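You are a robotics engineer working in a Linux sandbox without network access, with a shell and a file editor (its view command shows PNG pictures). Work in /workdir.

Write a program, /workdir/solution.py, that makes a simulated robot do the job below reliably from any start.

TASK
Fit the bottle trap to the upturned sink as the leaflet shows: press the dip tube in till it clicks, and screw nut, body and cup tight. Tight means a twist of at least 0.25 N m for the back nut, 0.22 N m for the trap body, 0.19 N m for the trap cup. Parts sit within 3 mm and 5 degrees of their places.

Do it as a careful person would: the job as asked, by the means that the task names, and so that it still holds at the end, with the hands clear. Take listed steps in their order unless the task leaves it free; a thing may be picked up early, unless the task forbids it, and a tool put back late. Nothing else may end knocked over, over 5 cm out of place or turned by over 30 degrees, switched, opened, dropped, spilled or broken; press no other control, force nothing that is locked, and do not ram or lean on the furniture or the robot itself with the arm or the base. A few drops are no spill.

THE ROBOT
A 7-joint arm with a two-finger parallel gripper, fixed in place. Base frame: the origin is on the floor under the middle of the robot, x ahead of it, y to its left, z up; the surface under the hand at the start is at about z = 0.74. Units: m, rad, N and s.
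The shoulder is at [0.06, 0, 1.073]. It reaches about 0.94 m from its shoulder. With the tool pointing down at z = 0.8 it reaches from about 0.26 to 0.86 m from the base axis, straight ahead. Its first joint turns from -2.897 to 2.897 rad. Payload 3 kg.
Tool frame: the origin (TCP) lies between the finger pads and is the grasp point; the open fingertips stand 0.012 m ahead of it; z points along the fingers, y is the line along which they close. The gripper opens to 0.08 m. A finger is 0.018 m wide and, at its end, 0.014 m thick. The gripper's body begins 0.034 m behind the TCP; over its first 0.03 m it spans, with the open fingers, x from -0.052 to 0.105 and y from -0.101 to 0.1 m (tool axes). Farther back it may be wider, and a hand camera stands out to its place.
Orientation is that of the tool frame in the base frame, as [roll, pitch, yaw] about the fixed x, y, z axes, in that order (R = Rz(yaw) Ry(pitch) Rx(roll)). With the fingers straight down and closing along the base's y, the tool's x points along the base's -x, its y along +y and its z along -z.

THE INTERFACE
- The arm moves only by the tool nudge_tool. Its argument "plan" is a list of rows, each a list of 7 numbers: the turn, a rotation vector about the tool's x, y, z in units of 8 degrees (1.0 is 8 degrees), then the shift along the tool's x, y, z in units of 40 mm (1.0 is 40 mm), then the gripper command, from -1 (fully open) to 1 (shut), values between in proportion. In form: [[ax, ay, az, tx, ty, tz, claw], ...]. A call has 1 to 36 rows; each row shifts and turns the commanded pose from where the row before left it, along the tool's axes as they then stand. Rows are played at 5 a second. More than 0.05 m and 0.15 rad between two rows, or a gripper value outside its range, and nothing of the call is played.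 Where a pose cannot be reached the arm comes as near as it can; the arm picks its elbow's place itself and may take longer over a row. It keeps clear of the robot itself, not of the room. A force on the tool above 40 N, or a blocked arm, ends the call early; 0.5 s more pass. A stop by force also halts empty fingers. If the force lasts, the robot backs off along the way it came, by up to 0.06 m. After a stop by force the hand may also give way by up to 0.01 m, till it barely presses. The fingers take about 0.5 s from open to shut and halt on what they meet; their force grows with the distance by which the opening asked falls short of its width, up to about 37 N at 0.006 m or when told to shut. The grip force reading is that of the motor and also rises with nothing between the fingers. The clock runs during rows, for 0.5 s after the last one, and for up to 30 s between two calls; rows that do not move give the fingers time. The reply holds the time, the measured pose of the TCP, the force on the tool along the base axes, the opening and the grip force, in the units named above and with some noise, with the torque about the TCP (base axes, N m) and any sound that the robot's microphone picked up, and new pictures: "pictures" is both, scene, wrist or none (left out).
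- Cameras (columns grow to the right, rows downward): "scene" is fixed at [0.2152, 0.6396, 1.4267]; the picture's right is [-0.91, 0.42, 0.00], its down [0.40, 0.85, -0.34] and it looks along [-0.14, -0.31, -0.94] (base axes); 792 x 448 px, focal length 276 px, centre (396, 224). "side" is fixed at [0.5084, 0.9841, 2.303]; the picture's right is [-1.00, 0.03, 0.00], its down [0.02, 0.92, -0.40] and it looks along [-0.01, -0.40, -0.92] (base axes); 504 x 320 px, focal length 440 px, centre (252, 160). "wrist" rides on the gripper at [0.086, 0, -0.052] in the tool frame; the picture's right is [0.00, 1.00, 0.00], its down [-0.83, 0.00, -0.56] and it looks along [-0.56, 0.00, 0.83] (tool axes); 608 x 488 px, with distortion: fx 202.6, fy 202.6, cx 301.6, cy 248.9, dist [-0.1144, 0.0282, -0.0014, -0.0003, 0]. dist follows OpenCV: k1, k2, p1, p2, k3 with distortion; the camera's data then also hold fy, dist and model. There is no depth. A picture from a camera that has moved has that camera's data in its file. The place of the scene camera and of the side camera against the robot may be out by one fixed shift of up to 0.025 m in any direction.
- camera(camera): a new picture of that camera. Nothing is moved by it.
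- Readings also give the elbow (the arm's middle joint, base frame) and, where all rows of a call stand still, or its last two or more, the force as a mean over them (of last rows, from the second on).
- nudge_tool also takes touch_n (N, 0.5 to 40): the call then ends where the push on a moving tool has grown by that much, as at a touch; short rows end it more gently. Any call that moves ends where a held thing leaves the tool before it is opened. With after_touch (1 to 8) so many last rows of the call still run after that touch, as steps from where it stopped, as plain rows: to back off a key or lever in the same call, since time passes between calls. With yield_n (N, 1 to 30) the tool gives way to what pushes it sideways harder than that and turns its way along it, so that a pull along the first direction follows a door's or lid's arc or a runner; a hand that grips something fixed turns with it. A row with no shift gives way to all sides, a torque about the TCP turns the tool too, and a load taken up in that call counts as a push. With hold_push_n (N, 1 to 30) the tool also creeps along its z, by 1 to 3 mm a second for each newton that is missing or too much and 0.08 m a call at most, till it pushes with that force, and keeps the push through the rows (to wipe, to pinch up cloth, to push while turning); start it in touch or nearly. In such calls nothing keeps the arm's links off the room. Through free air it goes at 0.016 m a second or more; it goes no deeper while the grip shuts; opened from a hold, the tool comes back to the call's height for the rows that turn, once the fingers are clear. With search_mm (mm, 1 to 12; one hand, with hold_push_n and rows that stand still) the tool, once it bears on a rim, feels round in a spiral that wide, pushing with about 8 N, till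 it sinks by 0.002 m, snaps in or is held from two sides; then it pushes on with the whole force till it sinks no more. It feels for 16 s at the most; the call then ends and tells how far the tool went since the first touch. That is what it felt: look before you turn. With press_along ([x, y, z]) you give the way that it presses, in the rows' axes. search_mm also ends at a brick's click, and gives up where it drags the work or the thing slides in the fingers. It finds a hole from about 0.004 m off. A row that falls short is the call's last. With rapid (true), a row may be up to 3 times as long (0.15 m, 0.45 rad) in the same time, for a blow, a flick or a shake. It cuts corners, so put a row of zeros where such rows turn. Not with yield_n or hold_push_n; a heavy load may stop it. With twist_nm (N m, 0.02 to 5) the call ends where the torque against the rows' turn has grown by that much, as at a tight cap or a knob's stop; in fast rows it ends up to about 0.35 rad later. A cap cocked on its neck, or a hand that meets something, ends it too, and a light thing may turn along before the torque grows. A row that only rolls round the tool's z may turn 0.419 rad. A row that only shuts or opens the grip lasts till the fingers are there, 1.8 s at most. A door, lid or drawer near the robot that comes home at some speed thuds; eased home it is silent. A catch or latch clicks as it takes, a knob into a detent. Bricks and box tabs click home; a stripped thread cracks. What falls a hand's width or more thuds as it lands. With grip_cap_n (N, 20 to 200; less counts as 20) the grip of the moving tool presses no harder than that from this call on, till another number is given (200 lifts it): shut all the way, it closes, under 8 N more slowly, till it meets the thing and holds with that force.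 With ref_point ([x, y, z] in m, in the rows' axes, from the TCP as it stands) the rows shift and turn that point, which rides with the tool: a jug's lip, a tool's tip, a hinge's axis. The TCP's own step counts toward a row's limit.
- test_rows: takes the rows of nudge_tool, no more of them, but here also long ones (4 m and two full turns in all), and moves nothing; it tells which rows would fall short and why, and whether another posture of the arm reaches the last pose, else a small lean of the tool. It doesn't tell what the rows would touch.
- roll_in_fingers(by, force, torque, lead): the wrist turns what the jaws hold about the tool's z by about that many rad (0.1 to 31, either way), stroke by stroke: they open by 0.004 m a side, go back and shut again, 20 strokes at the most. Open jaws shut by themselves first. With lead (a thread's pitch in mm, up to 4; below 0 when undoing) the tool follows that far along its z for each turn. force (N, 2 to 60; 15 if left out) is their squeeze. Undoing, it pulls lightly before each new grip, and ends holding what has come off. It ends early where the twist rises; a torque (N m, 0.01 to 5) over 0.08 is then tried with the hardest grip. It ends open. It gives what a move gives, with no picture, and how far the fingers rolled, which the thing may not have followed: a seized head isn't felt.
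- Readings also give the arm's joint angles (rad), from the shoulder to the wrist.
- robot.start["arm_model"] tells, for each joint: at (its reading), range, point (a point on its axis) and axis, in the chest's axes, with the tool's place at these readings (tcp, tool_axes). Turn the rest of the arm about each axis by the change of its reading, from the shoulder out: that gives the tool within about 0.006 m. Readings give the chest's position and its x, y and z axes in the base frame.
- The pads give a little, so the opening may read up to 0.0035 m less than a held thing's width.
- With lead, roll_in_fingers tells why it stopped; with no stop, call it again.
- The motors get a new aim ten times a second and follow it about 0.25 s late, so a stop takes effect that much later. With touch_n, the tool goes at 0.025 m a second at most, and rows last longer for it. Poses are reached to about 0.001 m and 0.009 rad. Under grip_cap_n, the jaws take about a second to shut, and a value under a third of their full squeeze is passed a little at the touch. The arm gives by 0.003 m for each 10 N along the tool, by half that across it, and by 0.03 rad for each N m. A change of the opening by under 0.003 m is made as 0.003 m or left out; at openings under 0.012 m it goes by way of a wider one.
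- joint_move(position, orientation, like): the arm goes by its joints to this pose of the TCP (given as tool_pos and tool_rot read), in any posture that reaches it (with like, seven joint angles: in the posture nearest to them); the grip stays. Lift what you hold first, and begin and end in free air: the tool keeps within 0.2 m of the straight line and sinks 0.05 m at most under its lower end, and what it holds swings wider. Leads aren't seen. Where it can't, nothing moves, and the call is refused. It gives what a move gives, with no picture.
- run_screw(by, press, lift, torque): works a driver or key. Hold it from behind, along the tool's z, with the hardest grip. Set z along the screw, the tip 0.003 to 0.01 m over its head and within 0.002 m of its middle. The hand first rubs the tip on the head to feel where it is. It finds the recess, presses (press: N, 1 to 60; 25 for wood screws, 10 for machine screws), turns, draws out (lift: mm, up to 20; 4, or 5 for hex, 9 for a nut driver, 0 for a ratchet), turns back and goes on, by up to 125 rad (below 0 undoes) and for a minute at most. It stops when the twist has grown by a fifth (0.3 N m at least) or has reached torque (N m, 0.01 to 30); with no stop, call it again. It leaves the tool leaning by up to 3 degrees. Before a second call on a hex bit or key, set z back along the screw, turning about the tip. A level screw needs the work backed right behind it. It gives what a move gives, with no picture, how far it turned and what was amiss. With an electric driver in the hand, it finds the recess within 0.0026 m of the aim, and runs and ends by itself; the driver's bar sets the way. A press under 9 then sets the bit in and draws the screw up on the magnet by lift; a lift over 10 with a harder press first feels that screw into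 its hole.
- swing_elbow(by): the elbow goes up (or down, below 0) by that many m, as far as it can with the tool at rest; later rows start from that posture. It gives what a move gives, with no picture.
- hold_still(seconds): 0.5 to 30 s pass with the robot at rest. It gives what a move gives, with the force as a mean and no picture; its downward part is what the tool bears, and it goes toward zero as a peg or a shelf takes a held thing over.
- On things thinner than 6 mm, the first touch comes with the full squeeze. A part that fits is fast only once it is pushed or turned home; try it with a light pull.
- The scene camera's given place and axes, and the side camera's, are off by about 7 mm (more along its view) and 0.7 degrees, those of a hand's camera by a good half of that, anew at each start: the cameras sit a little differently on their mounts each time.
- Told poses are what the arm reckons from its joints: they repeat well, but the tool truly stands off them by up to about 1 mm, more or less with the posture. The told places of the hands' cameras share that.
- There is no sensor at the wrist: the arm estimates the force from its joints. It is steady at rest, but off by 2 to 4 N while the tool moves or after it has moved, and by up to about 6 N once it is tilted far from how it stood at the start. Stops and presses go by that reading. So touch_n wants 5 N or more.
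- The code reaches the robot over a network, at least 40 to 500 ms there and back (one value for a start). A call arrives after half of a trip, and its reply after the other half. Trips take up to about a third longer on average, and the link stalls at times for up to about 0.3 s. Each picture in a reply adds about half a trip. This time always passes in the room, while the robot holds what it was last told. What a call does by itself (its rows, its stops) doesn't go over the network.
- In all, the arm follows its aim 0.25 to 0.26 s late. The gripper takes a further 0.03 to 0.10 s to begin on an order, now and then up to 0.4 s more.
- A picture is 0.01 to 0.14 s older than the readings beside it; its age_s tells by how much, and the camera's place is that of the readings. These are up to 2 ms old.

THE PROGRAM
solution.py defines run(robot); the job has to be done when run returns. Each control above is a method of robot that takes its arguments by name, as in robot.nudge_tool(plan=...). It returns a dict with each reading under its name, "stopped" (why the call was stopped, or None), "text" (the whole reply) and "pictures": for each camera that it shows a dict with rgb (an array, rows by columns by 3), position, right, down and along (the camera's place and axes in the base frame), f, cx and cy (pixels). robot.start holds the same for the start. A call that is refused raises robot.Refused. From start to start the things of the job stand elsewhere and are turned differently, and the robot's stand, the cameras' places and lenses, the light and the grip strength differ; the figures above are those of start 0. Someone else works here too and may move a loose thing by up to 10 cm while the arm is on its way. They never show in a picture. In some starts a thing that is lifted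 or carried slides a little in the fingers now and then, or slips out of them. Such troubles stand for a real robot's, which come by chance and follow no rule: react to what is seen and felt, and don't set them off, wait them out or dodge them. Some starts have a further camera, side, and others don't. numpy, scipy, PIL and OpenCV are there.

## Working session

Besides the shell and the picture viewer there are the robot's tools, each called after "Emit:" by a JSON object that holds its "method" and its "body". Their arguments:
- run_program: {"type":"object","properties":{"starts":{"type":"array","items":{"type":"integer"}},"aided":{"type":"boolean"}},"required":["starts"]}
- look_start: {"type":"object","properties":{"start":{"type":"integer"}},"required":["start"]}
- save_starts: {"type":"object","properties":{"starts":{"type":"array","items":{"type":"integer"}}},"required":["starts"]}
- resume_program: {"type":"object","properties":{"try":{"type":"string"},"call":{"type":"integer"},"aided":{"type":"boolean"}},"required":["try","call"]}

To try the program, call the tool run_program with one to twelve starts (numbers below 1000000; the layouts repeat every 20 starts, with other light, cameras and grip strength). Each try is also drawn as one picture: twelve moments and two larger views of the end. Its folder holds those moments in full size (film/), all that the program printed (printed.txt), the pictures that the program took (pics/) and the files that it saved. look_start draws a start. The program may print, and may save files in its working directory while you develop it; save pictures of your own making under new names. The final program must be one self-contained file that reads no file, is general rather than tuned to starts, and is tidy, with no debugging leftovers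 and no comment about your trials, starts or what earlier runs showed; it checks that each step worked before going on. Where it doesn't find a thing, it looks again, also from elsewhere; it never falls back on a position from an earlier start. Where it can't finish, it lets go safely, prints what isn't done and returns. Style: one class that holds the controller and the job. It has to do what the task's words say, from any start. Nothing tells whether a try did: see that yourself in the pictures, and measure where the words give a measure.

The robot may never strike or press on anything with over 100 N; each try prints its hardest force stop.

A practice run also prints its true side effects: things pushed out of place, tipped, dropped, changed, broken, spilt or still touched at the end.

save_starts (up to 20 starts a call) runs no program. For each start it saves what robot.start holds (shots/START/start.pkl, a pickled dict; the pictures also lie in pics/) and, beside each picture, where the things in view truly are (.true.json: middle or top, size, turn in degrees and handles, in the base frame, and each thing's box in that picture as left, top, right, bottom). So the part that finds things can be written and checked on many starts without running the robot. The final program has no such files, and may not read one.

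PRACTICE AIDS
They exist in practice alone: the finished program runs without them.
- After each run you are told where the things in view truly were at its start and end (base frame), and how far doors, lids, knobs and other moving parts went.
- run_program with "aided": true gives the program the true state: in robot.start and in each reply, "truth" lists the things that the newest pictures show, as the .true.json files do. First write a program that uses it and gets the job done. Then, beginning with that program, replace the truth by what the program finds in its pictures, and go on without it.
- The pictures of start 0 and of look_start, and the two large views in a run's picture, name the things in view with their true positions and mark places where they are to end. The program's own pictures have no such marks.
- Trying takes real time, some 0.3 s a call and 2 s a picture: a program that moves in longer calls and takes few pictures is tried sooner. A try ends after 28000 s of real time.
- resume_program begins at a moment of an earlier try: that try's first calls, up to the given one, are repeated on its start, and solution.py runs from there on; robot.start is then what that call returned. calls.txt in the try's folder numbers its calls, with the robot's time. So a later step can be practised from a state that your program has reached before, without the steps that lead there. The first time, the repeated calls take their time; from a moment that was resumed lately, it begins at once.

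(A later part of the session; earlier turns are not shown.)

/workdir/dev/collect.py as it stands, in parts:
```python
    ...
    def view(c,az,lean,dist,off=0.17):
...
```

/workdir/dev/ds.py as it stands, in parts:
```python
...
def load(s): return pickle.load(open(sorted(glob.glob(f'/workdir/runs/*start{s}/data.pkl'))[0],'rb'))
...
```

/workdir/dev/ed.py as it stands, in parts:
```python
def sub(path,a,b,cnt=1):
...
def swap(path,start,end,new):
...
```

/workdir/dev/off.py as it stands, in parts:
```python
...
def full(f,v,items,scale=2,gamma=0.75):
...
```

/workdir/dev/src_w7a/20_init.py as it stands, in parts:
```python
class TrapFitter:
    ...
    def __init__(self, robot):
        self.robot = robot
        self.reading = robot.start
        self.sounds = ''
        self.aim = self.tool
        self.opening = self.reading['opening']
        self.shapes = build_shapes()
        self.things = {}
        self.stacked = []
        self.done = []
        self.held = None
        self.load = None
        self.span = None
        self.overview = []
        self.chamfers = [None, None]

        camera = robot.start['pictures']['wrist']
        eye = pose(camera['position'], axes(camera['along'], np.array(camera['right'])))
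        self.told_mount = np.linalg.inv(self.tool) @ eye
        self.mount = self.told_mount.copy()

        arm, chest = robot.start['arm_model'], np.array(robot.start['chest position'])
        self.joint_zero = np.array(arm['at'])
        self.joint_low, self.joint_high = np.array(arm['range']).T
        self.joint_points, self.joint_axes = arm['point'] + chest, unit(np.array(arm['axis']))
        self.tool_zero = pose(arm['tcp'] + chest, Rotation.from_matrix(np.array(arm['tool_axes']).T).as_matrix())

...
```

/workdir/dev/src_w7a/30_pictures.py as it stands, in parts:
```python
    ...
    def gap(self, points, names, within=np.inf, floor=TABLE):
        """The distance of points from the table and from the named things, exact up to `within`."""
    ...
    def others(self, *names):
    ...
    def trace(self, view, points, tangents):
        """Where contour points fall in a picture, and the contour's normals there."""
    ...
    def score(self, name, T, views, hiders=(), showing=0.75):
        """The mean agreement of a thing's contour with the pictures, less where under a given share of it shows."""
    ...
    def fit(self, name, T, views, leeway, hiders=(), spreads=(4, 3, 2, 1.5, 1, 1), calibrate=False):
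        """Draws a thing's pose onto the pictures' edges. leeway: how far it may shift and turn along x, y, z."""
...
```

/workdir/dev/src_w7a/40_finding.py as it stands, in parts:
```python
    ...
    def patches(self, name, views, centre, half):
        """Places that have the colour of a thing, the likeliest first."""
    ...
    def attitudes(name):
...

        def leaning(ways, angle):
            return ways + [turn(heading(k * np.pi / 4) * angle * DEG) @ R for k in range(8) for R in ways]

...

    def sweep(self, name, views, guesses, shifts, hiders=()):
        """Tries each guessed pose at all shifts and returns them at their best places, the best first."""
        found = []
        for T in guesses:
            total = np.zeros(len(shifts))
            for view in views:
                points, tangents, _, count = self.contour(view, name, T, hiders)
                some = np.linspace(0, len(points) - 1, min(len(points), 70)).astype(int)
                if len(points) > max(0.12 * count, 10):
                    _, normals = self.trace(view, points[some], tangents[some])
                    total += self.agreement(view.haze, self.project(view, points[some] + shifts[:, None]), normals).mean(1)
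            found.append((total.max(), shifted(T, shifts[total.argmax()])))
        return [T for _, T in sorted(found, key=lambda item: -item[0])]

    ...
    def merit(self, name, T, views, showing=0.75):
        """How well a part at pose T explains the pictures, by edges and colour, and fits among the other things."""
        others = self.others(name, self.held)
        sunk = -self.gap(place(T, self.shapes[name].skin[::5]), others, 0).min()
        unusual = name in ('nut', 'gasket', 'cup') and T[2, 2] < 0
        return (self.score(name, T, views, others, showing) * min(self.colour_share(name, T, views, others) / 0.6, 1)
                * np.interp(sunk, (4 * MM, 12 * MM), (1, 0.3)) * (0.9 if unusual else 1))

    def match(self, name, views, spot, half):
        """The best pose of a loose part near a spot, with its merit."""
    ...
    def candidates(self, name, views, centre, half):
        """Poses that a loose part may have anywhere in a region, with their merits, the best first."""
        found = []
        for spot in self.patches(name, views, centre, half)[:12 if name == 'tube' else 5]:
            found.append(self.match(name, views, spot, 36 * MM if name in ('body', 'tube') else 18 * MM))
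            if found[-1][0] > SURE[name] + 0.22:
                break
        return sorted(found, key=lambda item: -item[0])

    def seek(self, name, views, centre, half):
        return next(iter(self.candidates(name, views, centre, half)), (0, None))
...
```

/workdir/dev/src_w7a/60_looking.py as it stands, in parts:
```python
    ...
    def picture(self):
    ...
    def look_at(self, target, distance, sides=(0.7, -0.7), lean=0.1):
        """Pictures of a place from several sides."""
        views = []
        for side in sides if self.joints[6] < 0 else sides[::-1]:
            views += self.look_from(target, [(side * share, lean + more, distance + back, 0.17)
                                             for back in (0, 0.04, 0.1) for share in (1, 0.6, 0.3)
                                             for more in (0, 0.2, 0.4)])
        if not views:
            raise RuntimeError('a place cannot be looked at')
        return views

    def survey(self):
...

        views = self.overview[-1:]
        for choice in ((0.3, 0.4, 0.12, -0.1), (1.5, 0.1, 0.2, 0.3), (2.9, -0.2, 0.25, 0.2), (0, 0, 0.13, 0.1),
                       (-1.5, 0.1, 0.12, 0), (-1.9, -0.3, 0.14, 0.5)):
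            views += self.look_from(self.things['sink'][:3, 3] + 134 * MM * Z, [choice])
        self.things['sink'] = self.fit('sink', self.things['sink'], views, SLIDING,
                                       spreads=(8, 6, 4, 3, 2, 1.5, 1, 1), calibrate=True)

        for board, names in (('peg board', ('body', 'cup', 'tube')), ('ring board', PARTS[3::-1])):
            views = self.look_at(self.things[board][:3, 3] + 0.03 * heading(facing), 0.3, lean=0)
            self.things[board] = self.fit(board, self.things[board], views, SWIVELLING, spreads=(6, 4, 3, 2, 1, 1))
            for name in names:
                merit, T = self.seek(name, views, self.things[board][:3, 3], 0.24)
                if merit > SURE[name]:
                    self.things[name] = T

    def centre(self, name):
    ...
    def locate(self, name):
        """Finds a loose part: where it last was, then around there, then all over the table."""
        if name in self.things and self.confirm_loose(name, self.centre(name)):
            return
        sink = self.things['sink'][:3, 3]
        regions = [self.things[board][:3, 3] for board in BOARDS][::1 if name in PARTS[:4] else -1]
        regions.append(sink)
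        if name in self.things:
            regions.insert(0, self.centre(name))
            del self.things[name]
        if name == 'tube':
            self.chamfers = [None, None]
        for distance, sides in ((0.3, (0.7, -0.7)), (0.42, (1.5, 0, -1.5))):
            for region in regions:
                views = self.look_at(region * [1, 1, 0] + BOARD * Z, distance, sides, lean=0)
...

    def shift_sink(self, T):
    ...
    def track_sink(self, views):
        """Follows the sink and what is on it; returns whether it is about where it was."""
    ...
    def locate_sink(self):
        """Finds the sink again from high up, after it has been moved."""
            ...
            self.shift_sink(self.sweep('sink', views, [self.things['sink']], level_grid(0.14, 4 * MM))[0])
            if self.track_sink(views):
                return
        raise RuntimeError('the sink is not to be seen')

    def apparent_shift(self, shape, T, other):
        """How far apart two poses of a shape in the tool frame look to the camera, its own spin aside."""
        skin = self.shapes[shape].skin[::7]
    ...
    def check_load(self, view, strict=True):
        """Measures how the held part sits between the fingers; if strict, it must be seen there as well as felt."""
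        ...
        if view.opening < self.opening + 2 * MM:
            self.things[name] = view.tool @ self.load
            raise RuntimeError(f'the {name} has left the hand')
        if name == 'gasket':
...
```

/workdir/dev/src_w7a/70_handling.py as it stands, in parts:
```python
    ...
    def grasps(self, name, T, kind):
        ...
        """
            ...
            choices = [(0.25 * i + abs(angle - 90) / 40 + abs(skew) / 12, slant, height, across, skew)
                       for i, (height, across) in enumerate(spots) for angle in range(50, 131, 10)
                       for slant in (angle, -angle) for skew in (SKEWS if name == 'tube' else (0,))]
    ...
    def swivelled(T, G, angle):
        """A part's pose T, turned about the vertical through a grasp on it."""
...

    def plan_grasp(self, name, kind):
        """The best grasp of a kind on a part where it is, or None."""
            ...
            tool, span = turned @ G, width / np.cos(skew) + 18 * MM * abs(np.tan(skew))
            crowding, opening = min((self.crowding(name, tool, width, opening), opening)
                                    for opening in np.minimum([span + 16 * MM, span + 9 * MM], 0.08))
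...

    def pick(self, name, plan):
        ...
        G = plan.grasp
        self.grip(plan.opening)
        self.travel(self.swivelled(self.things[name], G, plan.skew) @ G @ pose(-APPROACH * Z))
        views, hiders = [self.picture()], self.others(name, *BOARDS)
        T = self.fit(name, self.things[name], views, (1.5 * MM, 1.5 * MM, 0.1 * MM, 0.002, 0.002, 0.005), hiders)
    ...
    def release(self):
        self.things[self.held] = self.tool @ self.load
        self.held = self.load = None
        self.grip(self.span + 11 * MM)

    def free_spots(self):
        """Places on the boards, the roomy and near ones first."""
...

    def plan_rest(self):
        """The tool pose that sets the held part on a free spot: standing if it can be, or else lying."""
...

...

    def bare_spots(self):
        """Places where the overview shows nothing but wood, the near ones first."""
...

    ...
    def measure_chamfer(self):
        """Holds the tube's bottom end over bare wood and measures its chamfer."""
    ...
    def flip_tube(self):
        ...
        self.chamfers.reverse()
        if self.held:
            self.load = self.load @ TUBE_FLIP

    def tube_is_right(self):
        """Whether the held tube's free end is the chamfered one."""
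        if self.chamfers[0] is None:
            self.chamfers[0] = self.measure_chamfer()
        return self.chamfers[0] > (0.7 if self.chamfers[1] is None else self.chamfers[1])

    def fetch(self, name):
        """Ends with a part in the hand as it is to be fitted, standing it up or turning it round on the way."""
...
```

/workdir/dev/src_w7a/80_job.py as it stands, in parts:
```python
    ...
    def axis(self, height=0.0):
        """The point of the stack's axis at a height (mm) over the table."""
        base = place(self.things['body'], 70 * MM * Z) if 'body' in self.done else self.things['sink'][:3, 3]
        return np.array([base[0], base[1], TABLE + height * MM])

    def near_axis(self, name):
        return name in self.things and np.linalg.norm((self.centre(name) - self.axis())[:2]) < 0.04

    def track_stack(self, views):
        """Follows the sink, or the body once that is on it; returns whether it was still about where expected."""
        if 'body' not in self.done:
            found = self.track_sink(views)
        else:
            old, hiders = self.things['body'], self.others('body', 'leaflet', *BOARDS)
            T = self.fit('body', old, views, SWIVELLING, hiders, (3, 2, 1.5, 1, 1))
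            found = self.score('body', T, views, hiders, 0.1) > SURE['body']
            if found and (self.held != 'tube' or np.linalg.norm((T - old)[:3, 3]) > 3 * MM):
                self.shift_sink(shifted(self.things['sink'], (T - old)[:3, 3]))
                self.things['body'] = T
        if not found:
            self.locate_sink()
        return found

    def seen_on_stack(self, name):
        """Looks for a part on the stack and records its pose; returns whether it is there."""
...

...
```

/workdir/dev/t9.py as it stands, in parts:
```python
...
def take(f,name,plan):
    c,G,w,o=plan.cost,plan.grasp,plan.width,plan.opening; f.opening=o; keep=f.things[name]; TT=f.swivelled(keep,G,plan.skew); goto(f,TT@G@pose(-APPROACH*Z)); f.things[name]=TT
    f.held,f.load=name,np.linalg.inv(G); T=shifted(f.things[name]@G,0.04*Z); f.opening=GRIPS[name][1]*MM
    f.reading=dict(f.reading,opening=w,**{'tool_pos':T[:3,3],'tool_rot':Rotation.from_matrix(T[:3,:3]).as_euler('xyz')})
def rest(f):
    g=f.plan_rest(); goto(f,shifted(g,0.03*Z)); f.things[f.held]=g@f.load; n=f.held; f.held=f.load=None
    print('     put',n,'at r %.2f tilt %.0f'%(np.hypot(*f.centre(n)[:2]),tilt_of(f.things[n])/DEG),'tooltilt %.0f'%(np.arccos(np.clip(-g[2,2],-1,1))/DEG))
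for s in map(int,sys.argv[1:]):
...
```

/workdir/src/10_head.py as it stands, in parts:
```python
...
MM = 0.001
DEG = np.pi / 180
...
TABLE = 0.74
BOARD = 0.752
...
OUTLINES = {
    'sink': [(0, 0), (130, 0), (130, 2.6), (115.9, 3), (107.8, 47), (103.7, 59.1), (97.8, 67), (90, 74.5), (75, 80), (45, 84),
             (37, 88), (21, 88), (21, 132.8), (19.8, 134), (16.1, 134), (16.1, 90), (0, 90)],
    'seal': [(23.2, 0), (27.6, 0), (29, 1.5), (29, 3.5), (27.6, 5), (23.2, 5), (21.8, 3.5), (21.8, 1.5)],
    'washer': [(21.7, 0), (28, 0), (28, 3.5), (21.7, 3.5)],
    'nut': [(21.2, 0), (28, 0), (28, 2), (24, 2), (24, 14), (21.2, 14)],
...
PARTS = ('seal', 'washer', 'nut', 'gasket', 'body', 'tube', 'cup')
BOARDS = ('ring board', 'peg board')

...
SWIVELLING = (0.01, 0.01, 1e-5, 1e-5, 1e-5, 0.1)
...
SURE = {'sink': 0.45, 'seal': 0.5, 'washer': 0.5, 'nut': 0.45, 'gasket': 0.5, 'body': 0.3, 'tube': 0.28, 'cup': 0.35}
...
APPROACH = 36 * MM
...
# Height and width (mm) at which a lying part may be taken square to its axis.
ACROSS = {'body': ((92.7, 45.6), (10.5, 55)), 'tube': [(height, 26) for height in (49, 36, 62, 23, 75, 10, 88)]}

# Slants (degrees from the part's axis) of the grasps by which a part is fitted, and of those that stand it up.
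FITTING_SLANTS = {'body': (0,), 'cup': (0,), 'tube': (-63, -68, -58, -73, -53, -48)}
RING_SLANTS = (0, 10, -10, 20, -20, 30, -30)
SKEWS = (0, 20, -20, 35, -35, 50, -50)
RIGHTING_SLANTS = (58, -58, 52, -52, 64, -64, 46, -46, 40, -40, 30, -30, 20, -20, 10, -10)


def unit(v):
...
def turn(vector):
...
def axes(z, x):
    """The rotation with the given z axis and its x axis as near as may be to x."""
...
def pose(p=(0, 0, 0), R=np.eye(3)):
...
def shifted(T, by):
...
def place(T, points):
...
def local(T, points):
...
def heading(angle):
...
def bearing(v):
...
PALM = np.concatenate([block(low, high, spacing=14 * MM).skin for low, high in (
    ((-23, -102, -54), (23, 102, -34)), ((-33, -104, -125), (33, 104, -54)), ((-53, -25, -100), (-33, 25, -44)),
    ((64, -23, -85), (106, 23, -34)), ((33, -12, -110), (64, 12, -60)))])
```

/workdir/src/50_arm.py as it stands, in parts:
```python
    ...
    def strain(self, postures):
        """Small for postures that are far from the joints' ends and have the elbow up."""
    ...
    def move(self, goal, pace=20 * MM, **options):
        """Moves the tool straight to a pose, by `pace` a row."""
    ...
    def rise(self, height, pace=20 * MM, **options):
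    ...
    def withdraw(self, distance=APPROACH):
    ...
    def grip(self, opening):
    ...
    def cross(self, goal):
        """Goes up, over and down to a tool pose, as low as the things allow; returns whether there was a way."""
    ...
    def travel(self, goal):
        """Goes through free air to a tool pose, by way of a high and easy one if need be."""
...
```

```bash
cd /workdir; cat > dev/p1.py <<'EOF'
exec(open('/workdir/dev/ed.py').read())
# head
swap('src/10_head.py',"ACROSS = {","\n# Slants","""ACROSS = {
    'nut': ((7, 51), (-1.5, 54)),
    'gasket': ((5.5, 40), (-4.5, 40)),
    'body': ((92.7, 45.6), (10.5, 55)),
    'tube': [(height, 26) for height in (49, 36, 62, 23, 75, 10, 88)],
    'cup': ((33, 54.6), (10.5, 58)),
}
""")
sub('src/10_head.py',"BOARDS = (","RINGS = PARTS[:4]\nBOARDS = (")
sub('src/20_init.py',"        self.overview = []\n","        self.tried = []\n        self.overview = []\n")
# finding
swap('src/40_finding.py',"        def leaning(ways, angle):","    def sweep(self",'''        def leaning(ways, *angles):
            return [turn(heading(k * np.pi / 6) * angle * DEG) @ R for angle in angles for k in range(12) for R in ways]

        upright, flipped, lying = np.eye(3), turn(np.pi * X), turn(np.pi / 2 * X)
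        if name == 'nut':
            level = [spun(R, 3, np.pi / 3) for R in (upright, flipped)]
            return [ways + leaning(ways, 20) for ways in level] + [leaning(level[0][::2], 50, 75, 102, 130)]
        if name == 'gasket':
            return [[R] + leaning([R], 22) for R in (upright, flipped)] + [leaning([upright], 50, 75, 105, 130)]
        if name == 'body':
            return [spun(lying, 30) + spun(lying.T, 30), spun(upright, 18) + spun(flipped, 12)]
        if name == 'tube':
            return [spun(lying, 24, np.pi) + [upright], leaning([upright], 78, 60)]
        if name == 'cup':
            return [[R] + leaning([R], 12) for R in (upright, flipped)] + [spun(lying, 18)]
        return [[upright] + leaning([upright], 15), leaning([upright], 35, 55, 75)]

    def resting(self, name, R, spot):
        """The pose of a thing that is turned by R and has been let down onto the table, a board or the sink at a spot."""
        shape = self.shapes[name]
        T = pose(spot * [1, 1, 0] - R @ shape.centre * [1, 1, 0], R)
        skin = place(T, shape.skin[::3])
        support = np.full(len(skin), TABLE)
        for board in BOARDS:
            support[(np.abs(local(self.things[board], skin)[:, :2]) < (0.128, 0.143)).all(1)] = BOARD
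        if np.linalg.norm((spot - self.axis())[:2]) < 0.1:
            radii, heights = np.array(OUTLINES['sink'][10:2:-1]).T * MM
            support = TABLE + np.interp(np.linalg.norm((skin - self.axis())[:, :2], axis=1), radii, heights)
        return shifted(T, Z * (support - skin[:, 2]).max())

''')
sub('src/40_finding.py',"unusual = name in ('nut', 'gasket', 'cup') and T[2, 2] < 0","unusual = name not in ('body', 'tube') and T[2, 2] < 0.7")
swap('src/40_finding.py',"        found = []\n        for spot in self.patches(","        return sorted(found, key=lambda item: -item[0])\n\n    def seek",'''        long, found = name in ('body', 'tube'), []
        spots = [(spot, 36 if long else 18) for spot in self.patches(name, views, centre, half)[:12 if long else 5]]
        on_sink = [self.axis() + 62 * MM * heading(k * np.pi / 4) for k in range(8 * (not long))]
        for spot, reach in spots + [(spot, 24) for spot in on_sink if np.linalg.norm((spot - centre)[:2]) < half]:
            found.append(self.match(name, views, spot, reach * MM))
            if found[-1][0] > SURE[name] + 0.22:
                break
''')
# looking
sub('src/60_looking.py',"""        if not views:
            raise RuntimeError('a place cannot be looked at')
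""","")
sub('src/60_looking.py',"""for back in (0, 0.04, 0.1) for share in (1, 0.6, 0.3)
                                             for more in (0, 0.2, 0.4)])""","""for back in (0, 0.04, 0.1, 0.18) for share in (1, 0.6, 0.3)
                                             for more in (0, 0.2, 0.4)])""")
sub('src/60_looking.py',"PARTS[3::-1]","RINGS[::-1]")
sub('src/60_looking.py',"name in PARTS[:4]","name in RINGS")
sub('src/60_looking.py',"""            if self.track_sink(views):
                return
""","""            if self.track_sink(views):
                if 'body' in self.done:
                    spun = [self.things['body'] @ pose(R=turn(Z * yaw * DEG)) for yaw in range(0, 360, 8)]
                    self.things['body'] = self.sweep('body', views, spun, np.zeros((1, 3)))[0]
                return
""")
sub('src/60_looking.py',"""            self.things[name] = view.tool @ self.load
            raise RuntimeError(f'the {name} has left""","""            raise RuntimeError(f'the {name} has left""")
# handling
sub('src/70_handling.py',"for angle in range(50, 131, 10)","for angle in range(50, 141, 10)")
sub('src/70_handling.py',"""            crowding, opening = min(""","""            cost += self.retrial(tool)
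            crowding, opening = min(""")
sub('src/70_handling.py',"    def plan_grasp(self",'''    def retrial(self, T):
        """A cost for a tool pose that is like ones tried before."""
        return sum(np.linalg.norm((T - old)[:3, 3]) < 15 * MM and np.trace(T[:3, :3].T @ old[:3, :3]) > 2.9
                   for old in self.tried) * 1.5

    def plan_grasp(self''')
sub('src/70_handling.py',"""        self.grip(plan.opening)
        self.travel(self.swivelled(self.things[name], G, plan.skew) @ G @ pose(-APPROACH * Z))
""","""        self.tried.append(self.swivelled(self.things[name], G, plan.skew) @ G)
        self.grip(plan.opening)
        self.travel(self.tried[-1] @ pose(-APPROACH * Z))
""")
swap('src/70_handling.py',"    def plan_rest(self):","    def bare_spots(self):",'''    def rest_turn(self):
        """How the held part is turned to be put down: standing if it can be, else lying, or for a ring, toppling upright."""
        name, hand = self.held, self.load[:3, :3].T
        slant = np.arccos(np.clip(-hand[2, 2], -1, 1))
        tilt = max(slant - 60 * DEG, 0) if name in RINGS else np.pi / 2 * (name == 'tube' or slant > 72 * DEG)
        side = unit(np.cross(Z, X if name == 'body' else hand[:, 1]))
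        side *= np.copysign(1, -side @ hand[:, 2])
        return axes(np.cos(tilt) * Z + np.sin(tilt) * side, np.cos(tilt) * side - np.sin(tilt) * Z).T

    def plan_rest(self):
        """The tool pose that sets the held part on a free spot, and how far over it the hand must let go."""
        name, unload, R = self.held, np.linalg.inv(self.load), self.rest_turn()
        long = name != 'cup' and abs(R[2, 2]) < 0.1
        hand = R @ unload[:3, :3]
        ahead = X if long else hand[:, 2] if abs(hand[2, 2]) < 0.95 else -hand[:, 0]
        for drop in (0, 0.012, 0.025, 0.04, 0.055):
            if self.gap(place(shifted(self.resting(name, R, 2 * X), (drop + 4 * MM) * Z) @ unload, PALM), ()).min() < 0:
                continue
            for spot in self.free_spots()[:30]:
                options = []
                for yaw in np.arange(-5, 7) * np.pi / 6:
                    T = shifted(self.resting(name, turn(Z * (bearing(spot) + yaw - bearing(ahead))) @ R, spot), drop * Z)
                    if self.gap(place(T, self.shapes[name].skin[::3]) + 6 * MM * Z, self.others(name), 0.01).min() < 5 * MM:
                        continue
                    crowding = self.crowding(name, shifted(T, 4 * MM * Z) @ unload, self.span, self.span + 0.014)
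                    posture = self.posture(T @ unload) if crowding < 3 else None
                    if posture is not None:
                        cost = crowding + self.strain(posture) + self.retrial(T @ unload) + (0.8 if long else 0.1) * abs(yaw)
                        options.append((cost, T @ unload))
                if options:
                    return min(options, key=lambda item: item[0])[1], drop
        raise RuntimeError(f'there is no room to put the {name} down')

    def put_down(self):
        """Sets the held part on a free spot and draws the hand back."""
        goal, drop = self.plan_rest()
        part = goal @ self.load
        self.tried.append(goal)
        self.travel(shifted(goal, 0.03 * Z))
        self.check_load(self.picture(), strict=False)
        goal = part @ np.linalg.inv(self.load)
        self.move(shifted(goal, 0.025 * Z))
        if not self.move(shifted(goal, 5 * MM * Z), 3 * MM, touch_n=7) and not drop:
            self.rise(-9 * MM, MM, touch_n=6)
        self.rise(MM)
        self.tried.pop()
        name = self.held
        self.release()
        if drop:
            self.things[name] = self.resting(name, self.things[name][:3, :3], self.centre(name))
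        self.withdraw()

''')
sub('src/70_handling.py',"""        if self.chamfers[0] is None:
            self.chamfers[0] = self.measure_chamfer()
""","""        if self.chamfers[0] is None:
            if self.chamfers[1] is not None and self.chamfers[1] < 0.45:
                return True
            self.chamfers[0] = self.measure_chamfer()
""")
# job
swap('src/80_job.py',"        base = place(self.things['body']","    def near_axis","""        return self.things['sink'][:3, 3] * [1, 1, 0] + (TABLE + height * MM) * Z

""")
swap('src/80_job.py',"    def track_stack(self, views):","    def seen_on_stack",'''    def track_stack(self, views):
        """Follows the sink, by the body on it where it is out of view; returns whether it was about where expected."""
        found = self.held != 'tube' and self.track_sink(views)
        if not found and 'body' in self.done:
            old, hiders = self.things['body'], self.others('body', 'leaflet', *BOARDS)
            T = self.fit('body', old, views, SWIVELLING, hiders, (3, 2, 1.5, 1, 1))
            found = self.score('body', T, views, hiders, 0.1) > SURE['body']
            if found and np.linalg.norm((T - old)[:3, 3]) > 3 * MM:
                self.shift_sink(shifted(self.things['sink'], (T - old)[:3, 3]))
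        if not found:
            self.locate_sink()
        return found

''')
sub('src/80_job.py',"""        self.held = self.load = None
        try:
            self.grip(self.reading""","""        if self.held:
            T = self.tool @ self.load
            self.things[self.held] = self.resting(self.held, T[:3, :3], place(T, self.shapes[self.held].centre))
            self.chamfers = [None, None]
        self.held = self.load = None
        try:
            self.grip(self.reading""")
sub('dev/t9.py',"g=f.plan_rest();","g,drop=f.plan_rest();")
sub('dev/t9.py',"'tooltilt %.0f'%(np.arccos(np.clip(-g[2,2],-1,1))/DEG))","'tooltilt %.0f'%(np.arccos(np.clip(-g[2,2],-1,1))/DEG),'drop',drop)")
sub('dev/t9.py',"f.held,f.load=name,np.linalg.inv(G);","f.held,f.load,f.span=name,np.linalg.inv(G),w;")
EOF
python dev/p1.py; time python dev/t9.py 20 21 22 23 24 25 26 27 28 29 30 31 32 33 34 35 36 37 38 39 > dev/t9.out 2>&1; grep -c . dev/t9.out; grep 'start\|NONE\|ERR\|unreach\|NO ROUTE\|put\| q \|Trace\|Error' dev/t9.out | cut -c1-150
```

```text
315
== start 20
     put body at r 0.65 tilt 0 tooltilt 58 drop 0
   tube: NONE
     put tube at r 0.66 tilt 90 tooltilt 27 drop 0
      q [-0.26  0.54  0.25  2.16 -2.    0.03 -1.37]
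== start 21
     put body at r 0.70 tilt 0 tooltilt 58 drop 0
     put tube at r 0.57 tilt 90 tooltilt 27 drop 0
      q [-0.31  0.42  0.48  2.4  -2.39  0.14 -0.98]
== start 22
     put body at r 0.61 tilt 90 tooltilt 18 drop 0
      q [-0.41  0.43  0.51  2.36 -2.52  0.18 -0.83]
     put body at r 0.61 tilt 0 tooltilt 58 drop 0
     put tube at r 0.61 tilt 90 tooltilt 27 drop 0
      q [-0.01  0.47  0.36  2.29 -2.22  0.1  -1.12]
== start 23
     put body at r 0.72 tilt 0 tooltilt 58 drop 0
     put tube at r 0.66 tilt 90 tooltilt 27 drop 0
      q [-0.16  0.54  0.24  2.16 -1.99  0.03 -1.37]
== start 24
     put body at r 0.50 tilt 0 tooltilt 58 drop 0
   tube: NONE
     put tube at r 0.59 tilt 90 tooltilt 27 drop 0
== start 25
     put body at r 0.65 tilt 0 tooltilt 58 drop 0
     put tube at r 0.65 tilt 90 tooltilt 27 drop 0
      q [-0.1   0.53  0.27  2.19 -2.05  0.05 -1.3 ]
== start 26
     put body at r 0.67 tilt 0 tooltilt 58 drop 0
   tube: NONE
     put tube at r 0.67 tilt 90 tooltilt 27 drop 0
      q [-0.09  0.55  0.2   2.15 -1.95  0.02 -1.39]
== start 27
      q [ 0.46  0.38  0.09  2.33 -2.1   0.22 -0.78]
     put body at r 0.59 tilt 0 tooltilt 58 drop 0
     put tube at r 0.66 tilt 90 tooltilt 27 drop 0
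== start 28
     put body at r 0.53 tilt 0 tooltilt 58 drop 0
   tube: NONE
      q [-0.03  0.48  0.12  2.23 -1.96  0.09 -1.14]
     put tube at r 0.61 tilt 90 tooltilt 27 drop 0
      q [-0.37  0.47  0.41  2.3  -2.26  0.1  -1.13]
== start 29
     put body at r 0.58 tilt 0 tooltilt 58 drop 0
     put tube at r 0.65 tilt 90 tooltilt 27 drop 0
      q [ 0.    0.53  0.26  2.19 -2.04  0.05 -1.3 ]
== start 30
     put body at r 0.64 tilt 0 tooltilt 64 drop 0
   flipped tube: NONE
     put tube at r 0.64 tilt 90 tooltilt 27 drop 0
      q [-0.17  0.51  0.31  2.22 -2.1   0.07 -1.26]
== start 31
     put body at r 0.58 tilt 0 tooltilt 64 drop 0
     put tube at r 0.58 tilt 90 tooltilt 27 drop 0
      q [0.38 0.35 0.   2.42 1.85 0.21 0.87]
== start 32
     put body at r 0.66 tilt 0 tooltilt 58 drop 0
   tube: NONE
   flipped tube: NONE
     put tube at r 0.66 tilt 90 tooltilt 0 drop 0
      q [-0.16  0.54  0.24  2.16 -2.    0.03 -1.36]
     put tube at r 0.63 tilt 90 tooltilt 27 drop 0
      q [-0.27  0.5   0.35  2.25 -2.17  0.08 -1.2 ]
== start 33
     put body at r 0.71 tilt 0 tooltilt 58 drop 0
     put tube at r 0.65 tilt 90 tooltilt 27 drop 0
      q [-0.36  0.53  0.29  2.19 -2.05  0.05 -1.33]
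== start 34
     put body at r 0.58 tilt 90 tooltilt 3 drop 0
      q [-0.15  0.4  -0.5   2.39  2.57  0.19 -2.39]
     put body at r 0.56 tilt 0 tooltilt 58 drop 0
   tube: NONE
   flipped tube: NONE
     put tube at r 0.65 tilt 90 tooltilt 0 drop 0
      q [-1.36  0.58  0.26  2.13 -1.94 -0.01 -1.54]
     put tube at r 0.62 tilt 90 tooltilt 27 drop 0
      q [-1.53  0.55  0.41  2.22 -2.13  0.05 -1.39]
== start 35
      q [ 0.96  1.39 -1.21  2.22  2.49  0.25 -0.95]
     put body at r 0.63 tilt 0 tooltilt 58 drop 0
     put tube at r 0.63 tilt 90 tooltilt 22 drop 0
== start 36
     put body at r 0.55 tilt 90 tooltilt 3 drop 0
      q [ 0.65  0.33  0.37  2.45 -2.58  0.21 -0.6 ]
     put body at r 0.55 tilt 0 tooltilt 58 drop 0
     put tube at r 0.66 tilt 90 tooltilt 27 drop 0
      q [-0.27  0.54  0.26  2.17 -2.01  0.04 -1.36]
== start 37
     put body at r 0.57 tilt 0 tooltilt 58 drop 0
   tube: NONE
     put tube at r 0.59 tilt 90 tooltilt 27 drop 0
      q [-0.3   0.45  0.44  2.34 -2.31  0.12 -1.07]
== start 38
     put body at r 0.62 tilt 0 tooltilt 58 drop 0
     put tube at r 0.62 tilt 90 tooltilt 27 drop 0
      q [-0.51  0.5   0.38  2.26 -2.19  0.08 -1.22]
== start 39
     put body at r 0.68 tilt 0 tooltilt 58 drop 0
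     put tube at r 0.66 tilt 90 tooltilt 27 drop 0
      q [-0.2   0.54  0.25  2.17 -2.01  0.04 -1.35]
real	3m20.910s
user	3m20.031s
sys	0m0.530s
```

```bash
cd /workdir; cat dev/t9.out | sed -n '/start 24/,/start 25/p;/start 32/,/start 33/p' | cut -c1-170; sed -n '/def rest_turn/,/def bare_spots/p' src/70_handling.py | head -5; ls runs | tail -3
```

```text
== start 24
   seal: cost 0.2 slant 0 h 10 op 24 tooltilt 0 ytilt 0 r 0.59 skew 0 back 25 0.4s
   washer: cost 0.6 slant 0 h 8 op 72 tooltilt 0 ytilt 0 r 0.68 skew 0 back 0 0.6s
   nut: cost 0.2 slant 0 h 18 op 67 tooltilt 21 ytilt 8 r 0.74 skew 0 back 0 0.1s
   gasket: cost 1.0 slant 0 h 16 op 56 tooltilt 0 ytilt 0 r 0.74 skew 0 back 0 1.9s
   relocate body: cost 0.2 slant -58 h 99 op 62 tooltilt 31 ytilt 0 r 0.49 skew 0 back 0 0.1s
     put body at r 0.50 tilt 0 tooltilt 58 drop 0
   body: cost 0.2 slant 0 h 98 op 62 tooltilt 0 ytilt 0 r 0.52 skew 0 back 0 1.2s
   tube: NONE
   flipped tube: cost 1.3 slant -63 h 92 op 42 tooltilt 27 ytilt 4 r 0.63 skew 0 back 8
   tube: cost 1.3 slant -63 h 92 op 42 tooltilt 27 ytilt 4 r 0.63 skew 0 back 8 0.9s
     put tube at r 0.59 tilt 90 tooltilt 27 drop 0
   tube: cost 0.9 slant -63 h 91 op 42 tooltilt 27 ytilt -0 r 0.57 skew 0 back 5 1.4s
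   cup: cost 0.1 slant 0 h 37 op 71 tooltilt 0 ytilt 0 r 0.72 skew 0 back 0 0.6s
== start 25
== start 32
   seal: cost 0.2 slant 0 h 10 op 24 tooltilt 0 ytilt 0 r 0.65 skew 0 back 25 0.5s
   washer: cost 0.6 slant 0 h 8 op 72 tooltilt 0 ytilt 0 r 0.71 skew 0 back 0 0.6s
   nut: cost 0.1 slant 0 h 18 op 67 tooltilt 0 ytilt 0 r 0.79 skew 0 back 0 0.0s
   gasket: cost 1.1 slant 0 h 16 op 56 tooltilt 0 ytilt 0 r 0.62 skew 0 back 0 2.6s
   relocate body: cost 0.2 slant -58 h 99 op 62 tooltilt 31 ytilt -0 r 0.70 skew 0 back 0 0.1s
     put body at r 0.66 tilt 0 tooltilt 58 drop 0
   body: cost 0.1 slant 0 h 98 op 62 tooltilt 0 ytilt 0 r 0.67 skew 0 back 0 0.6s
   tube: NONE
   flipped tube: NONE
   relocate tube: cost 4.3 slant -90 h 23 op 35 tooltilt 16 ytilt 16 r 0.89 skew 0 back 8 10.9s
     put tube at r 0.66 tilt 90 tooltilt 0 drop 0
   tube: cost 1.2 slant -63 h 91 op 42 tooltilt 27 ytilt -0 r 0.62 skew 0 back 5 11.5s
      q [-0.16  0.54  0.24  2.16 -2.    0.03 -1.36]
     put tube at r 0.63 tilt 90 tooltilt 27 drop 0
   tube: cost 1.3 slant -63 h 91 op 42 tooltilt 27 ytilt -0 r 0.58 skew 0 back 5 12.0s
      q [-0.27  0.5   0.35  2.25 -2.17  0.08 -1.2 ]
   cup: cost 0.1 slant 0 h 37 op 71 tooltilt 0 ytilt 0 r 0.78 skew 0 back 0 0.3s
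== start 33
    def rest_turn(self):
        """How the held part is turned to be put down: standing if it can be, else lying, or for a ring, toppling upright."""
        name, hand = self.held, self.load[:3, :3].T
        slant = np.arccos(np.clip(-hand[2, 2], -1, 1))
        tilt = max(slant - 60 * DEG, 0) if name in RINGS else np.pi / 2 * (name == 'tube' or slant > 72 * DEG)
039_start13
040_start2
040_start4
```

```bash
cd /workdir; ls; wc -l src/*.py; ls dev; ls runs | tail -8
```

```text
dev
pics
runs
shots
solution.py
src
start0
  294 src/10_head.py
   39 src/20_init.py
  159 src/30_pictures.py
  153 src/40_finding.py
  183 src/50_arm.py
  189 src/60_looking.py
  273 src/70_handling.py
  290 src/80_job.py
    4 src/90_run.py
 1584 total
a.png
b.png
base.py
body.png
cal1.py
cal4.npy
collect.py
cup.png
ds.py
e1.py
e10.py
e11.py
e12.py
e13.py
e14.py
e15.py
e16.py
e17.py
e2.py
e3.py
e4.py
e5.py
e6.py
e7.py
e8.py
e9.py
ed.py
gasket.png
harness.py
kin.py
lay.py
leaf0.png
leaf1.png
leaf2.png
leaf3.png
leaf4.png
leaf5.png
leaf6.png
leaf7.png
leaf8.png
m.py
mk.sh
nut.png
off.py
ov.py
p.sh
p1.py
parts.png
rect.py
res.pkl
scene0.png
scene12.png
scene18.png
scene6.png
seal.png
sink.png
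src_w7a
t1.py
t10.py
t11.py
t12.py
t13.py
t14.py
t15.py
t16.py
t17.py
t18.py
t19.py
t2.py
t20.py
t21.py
t22.py
t23.py
t24.py
t25.py
t26.py
t3.py
t4.py
t5.py
t6.py
t7.py
t8.py
t9.out
t9.py
tube.png
vis.py
washer.png
wrist0.png
wrist1.png
x.sh
038_start4
038_start5
038_start7
038_start8
038_start9
039_start13
040_start2
040_start4
```

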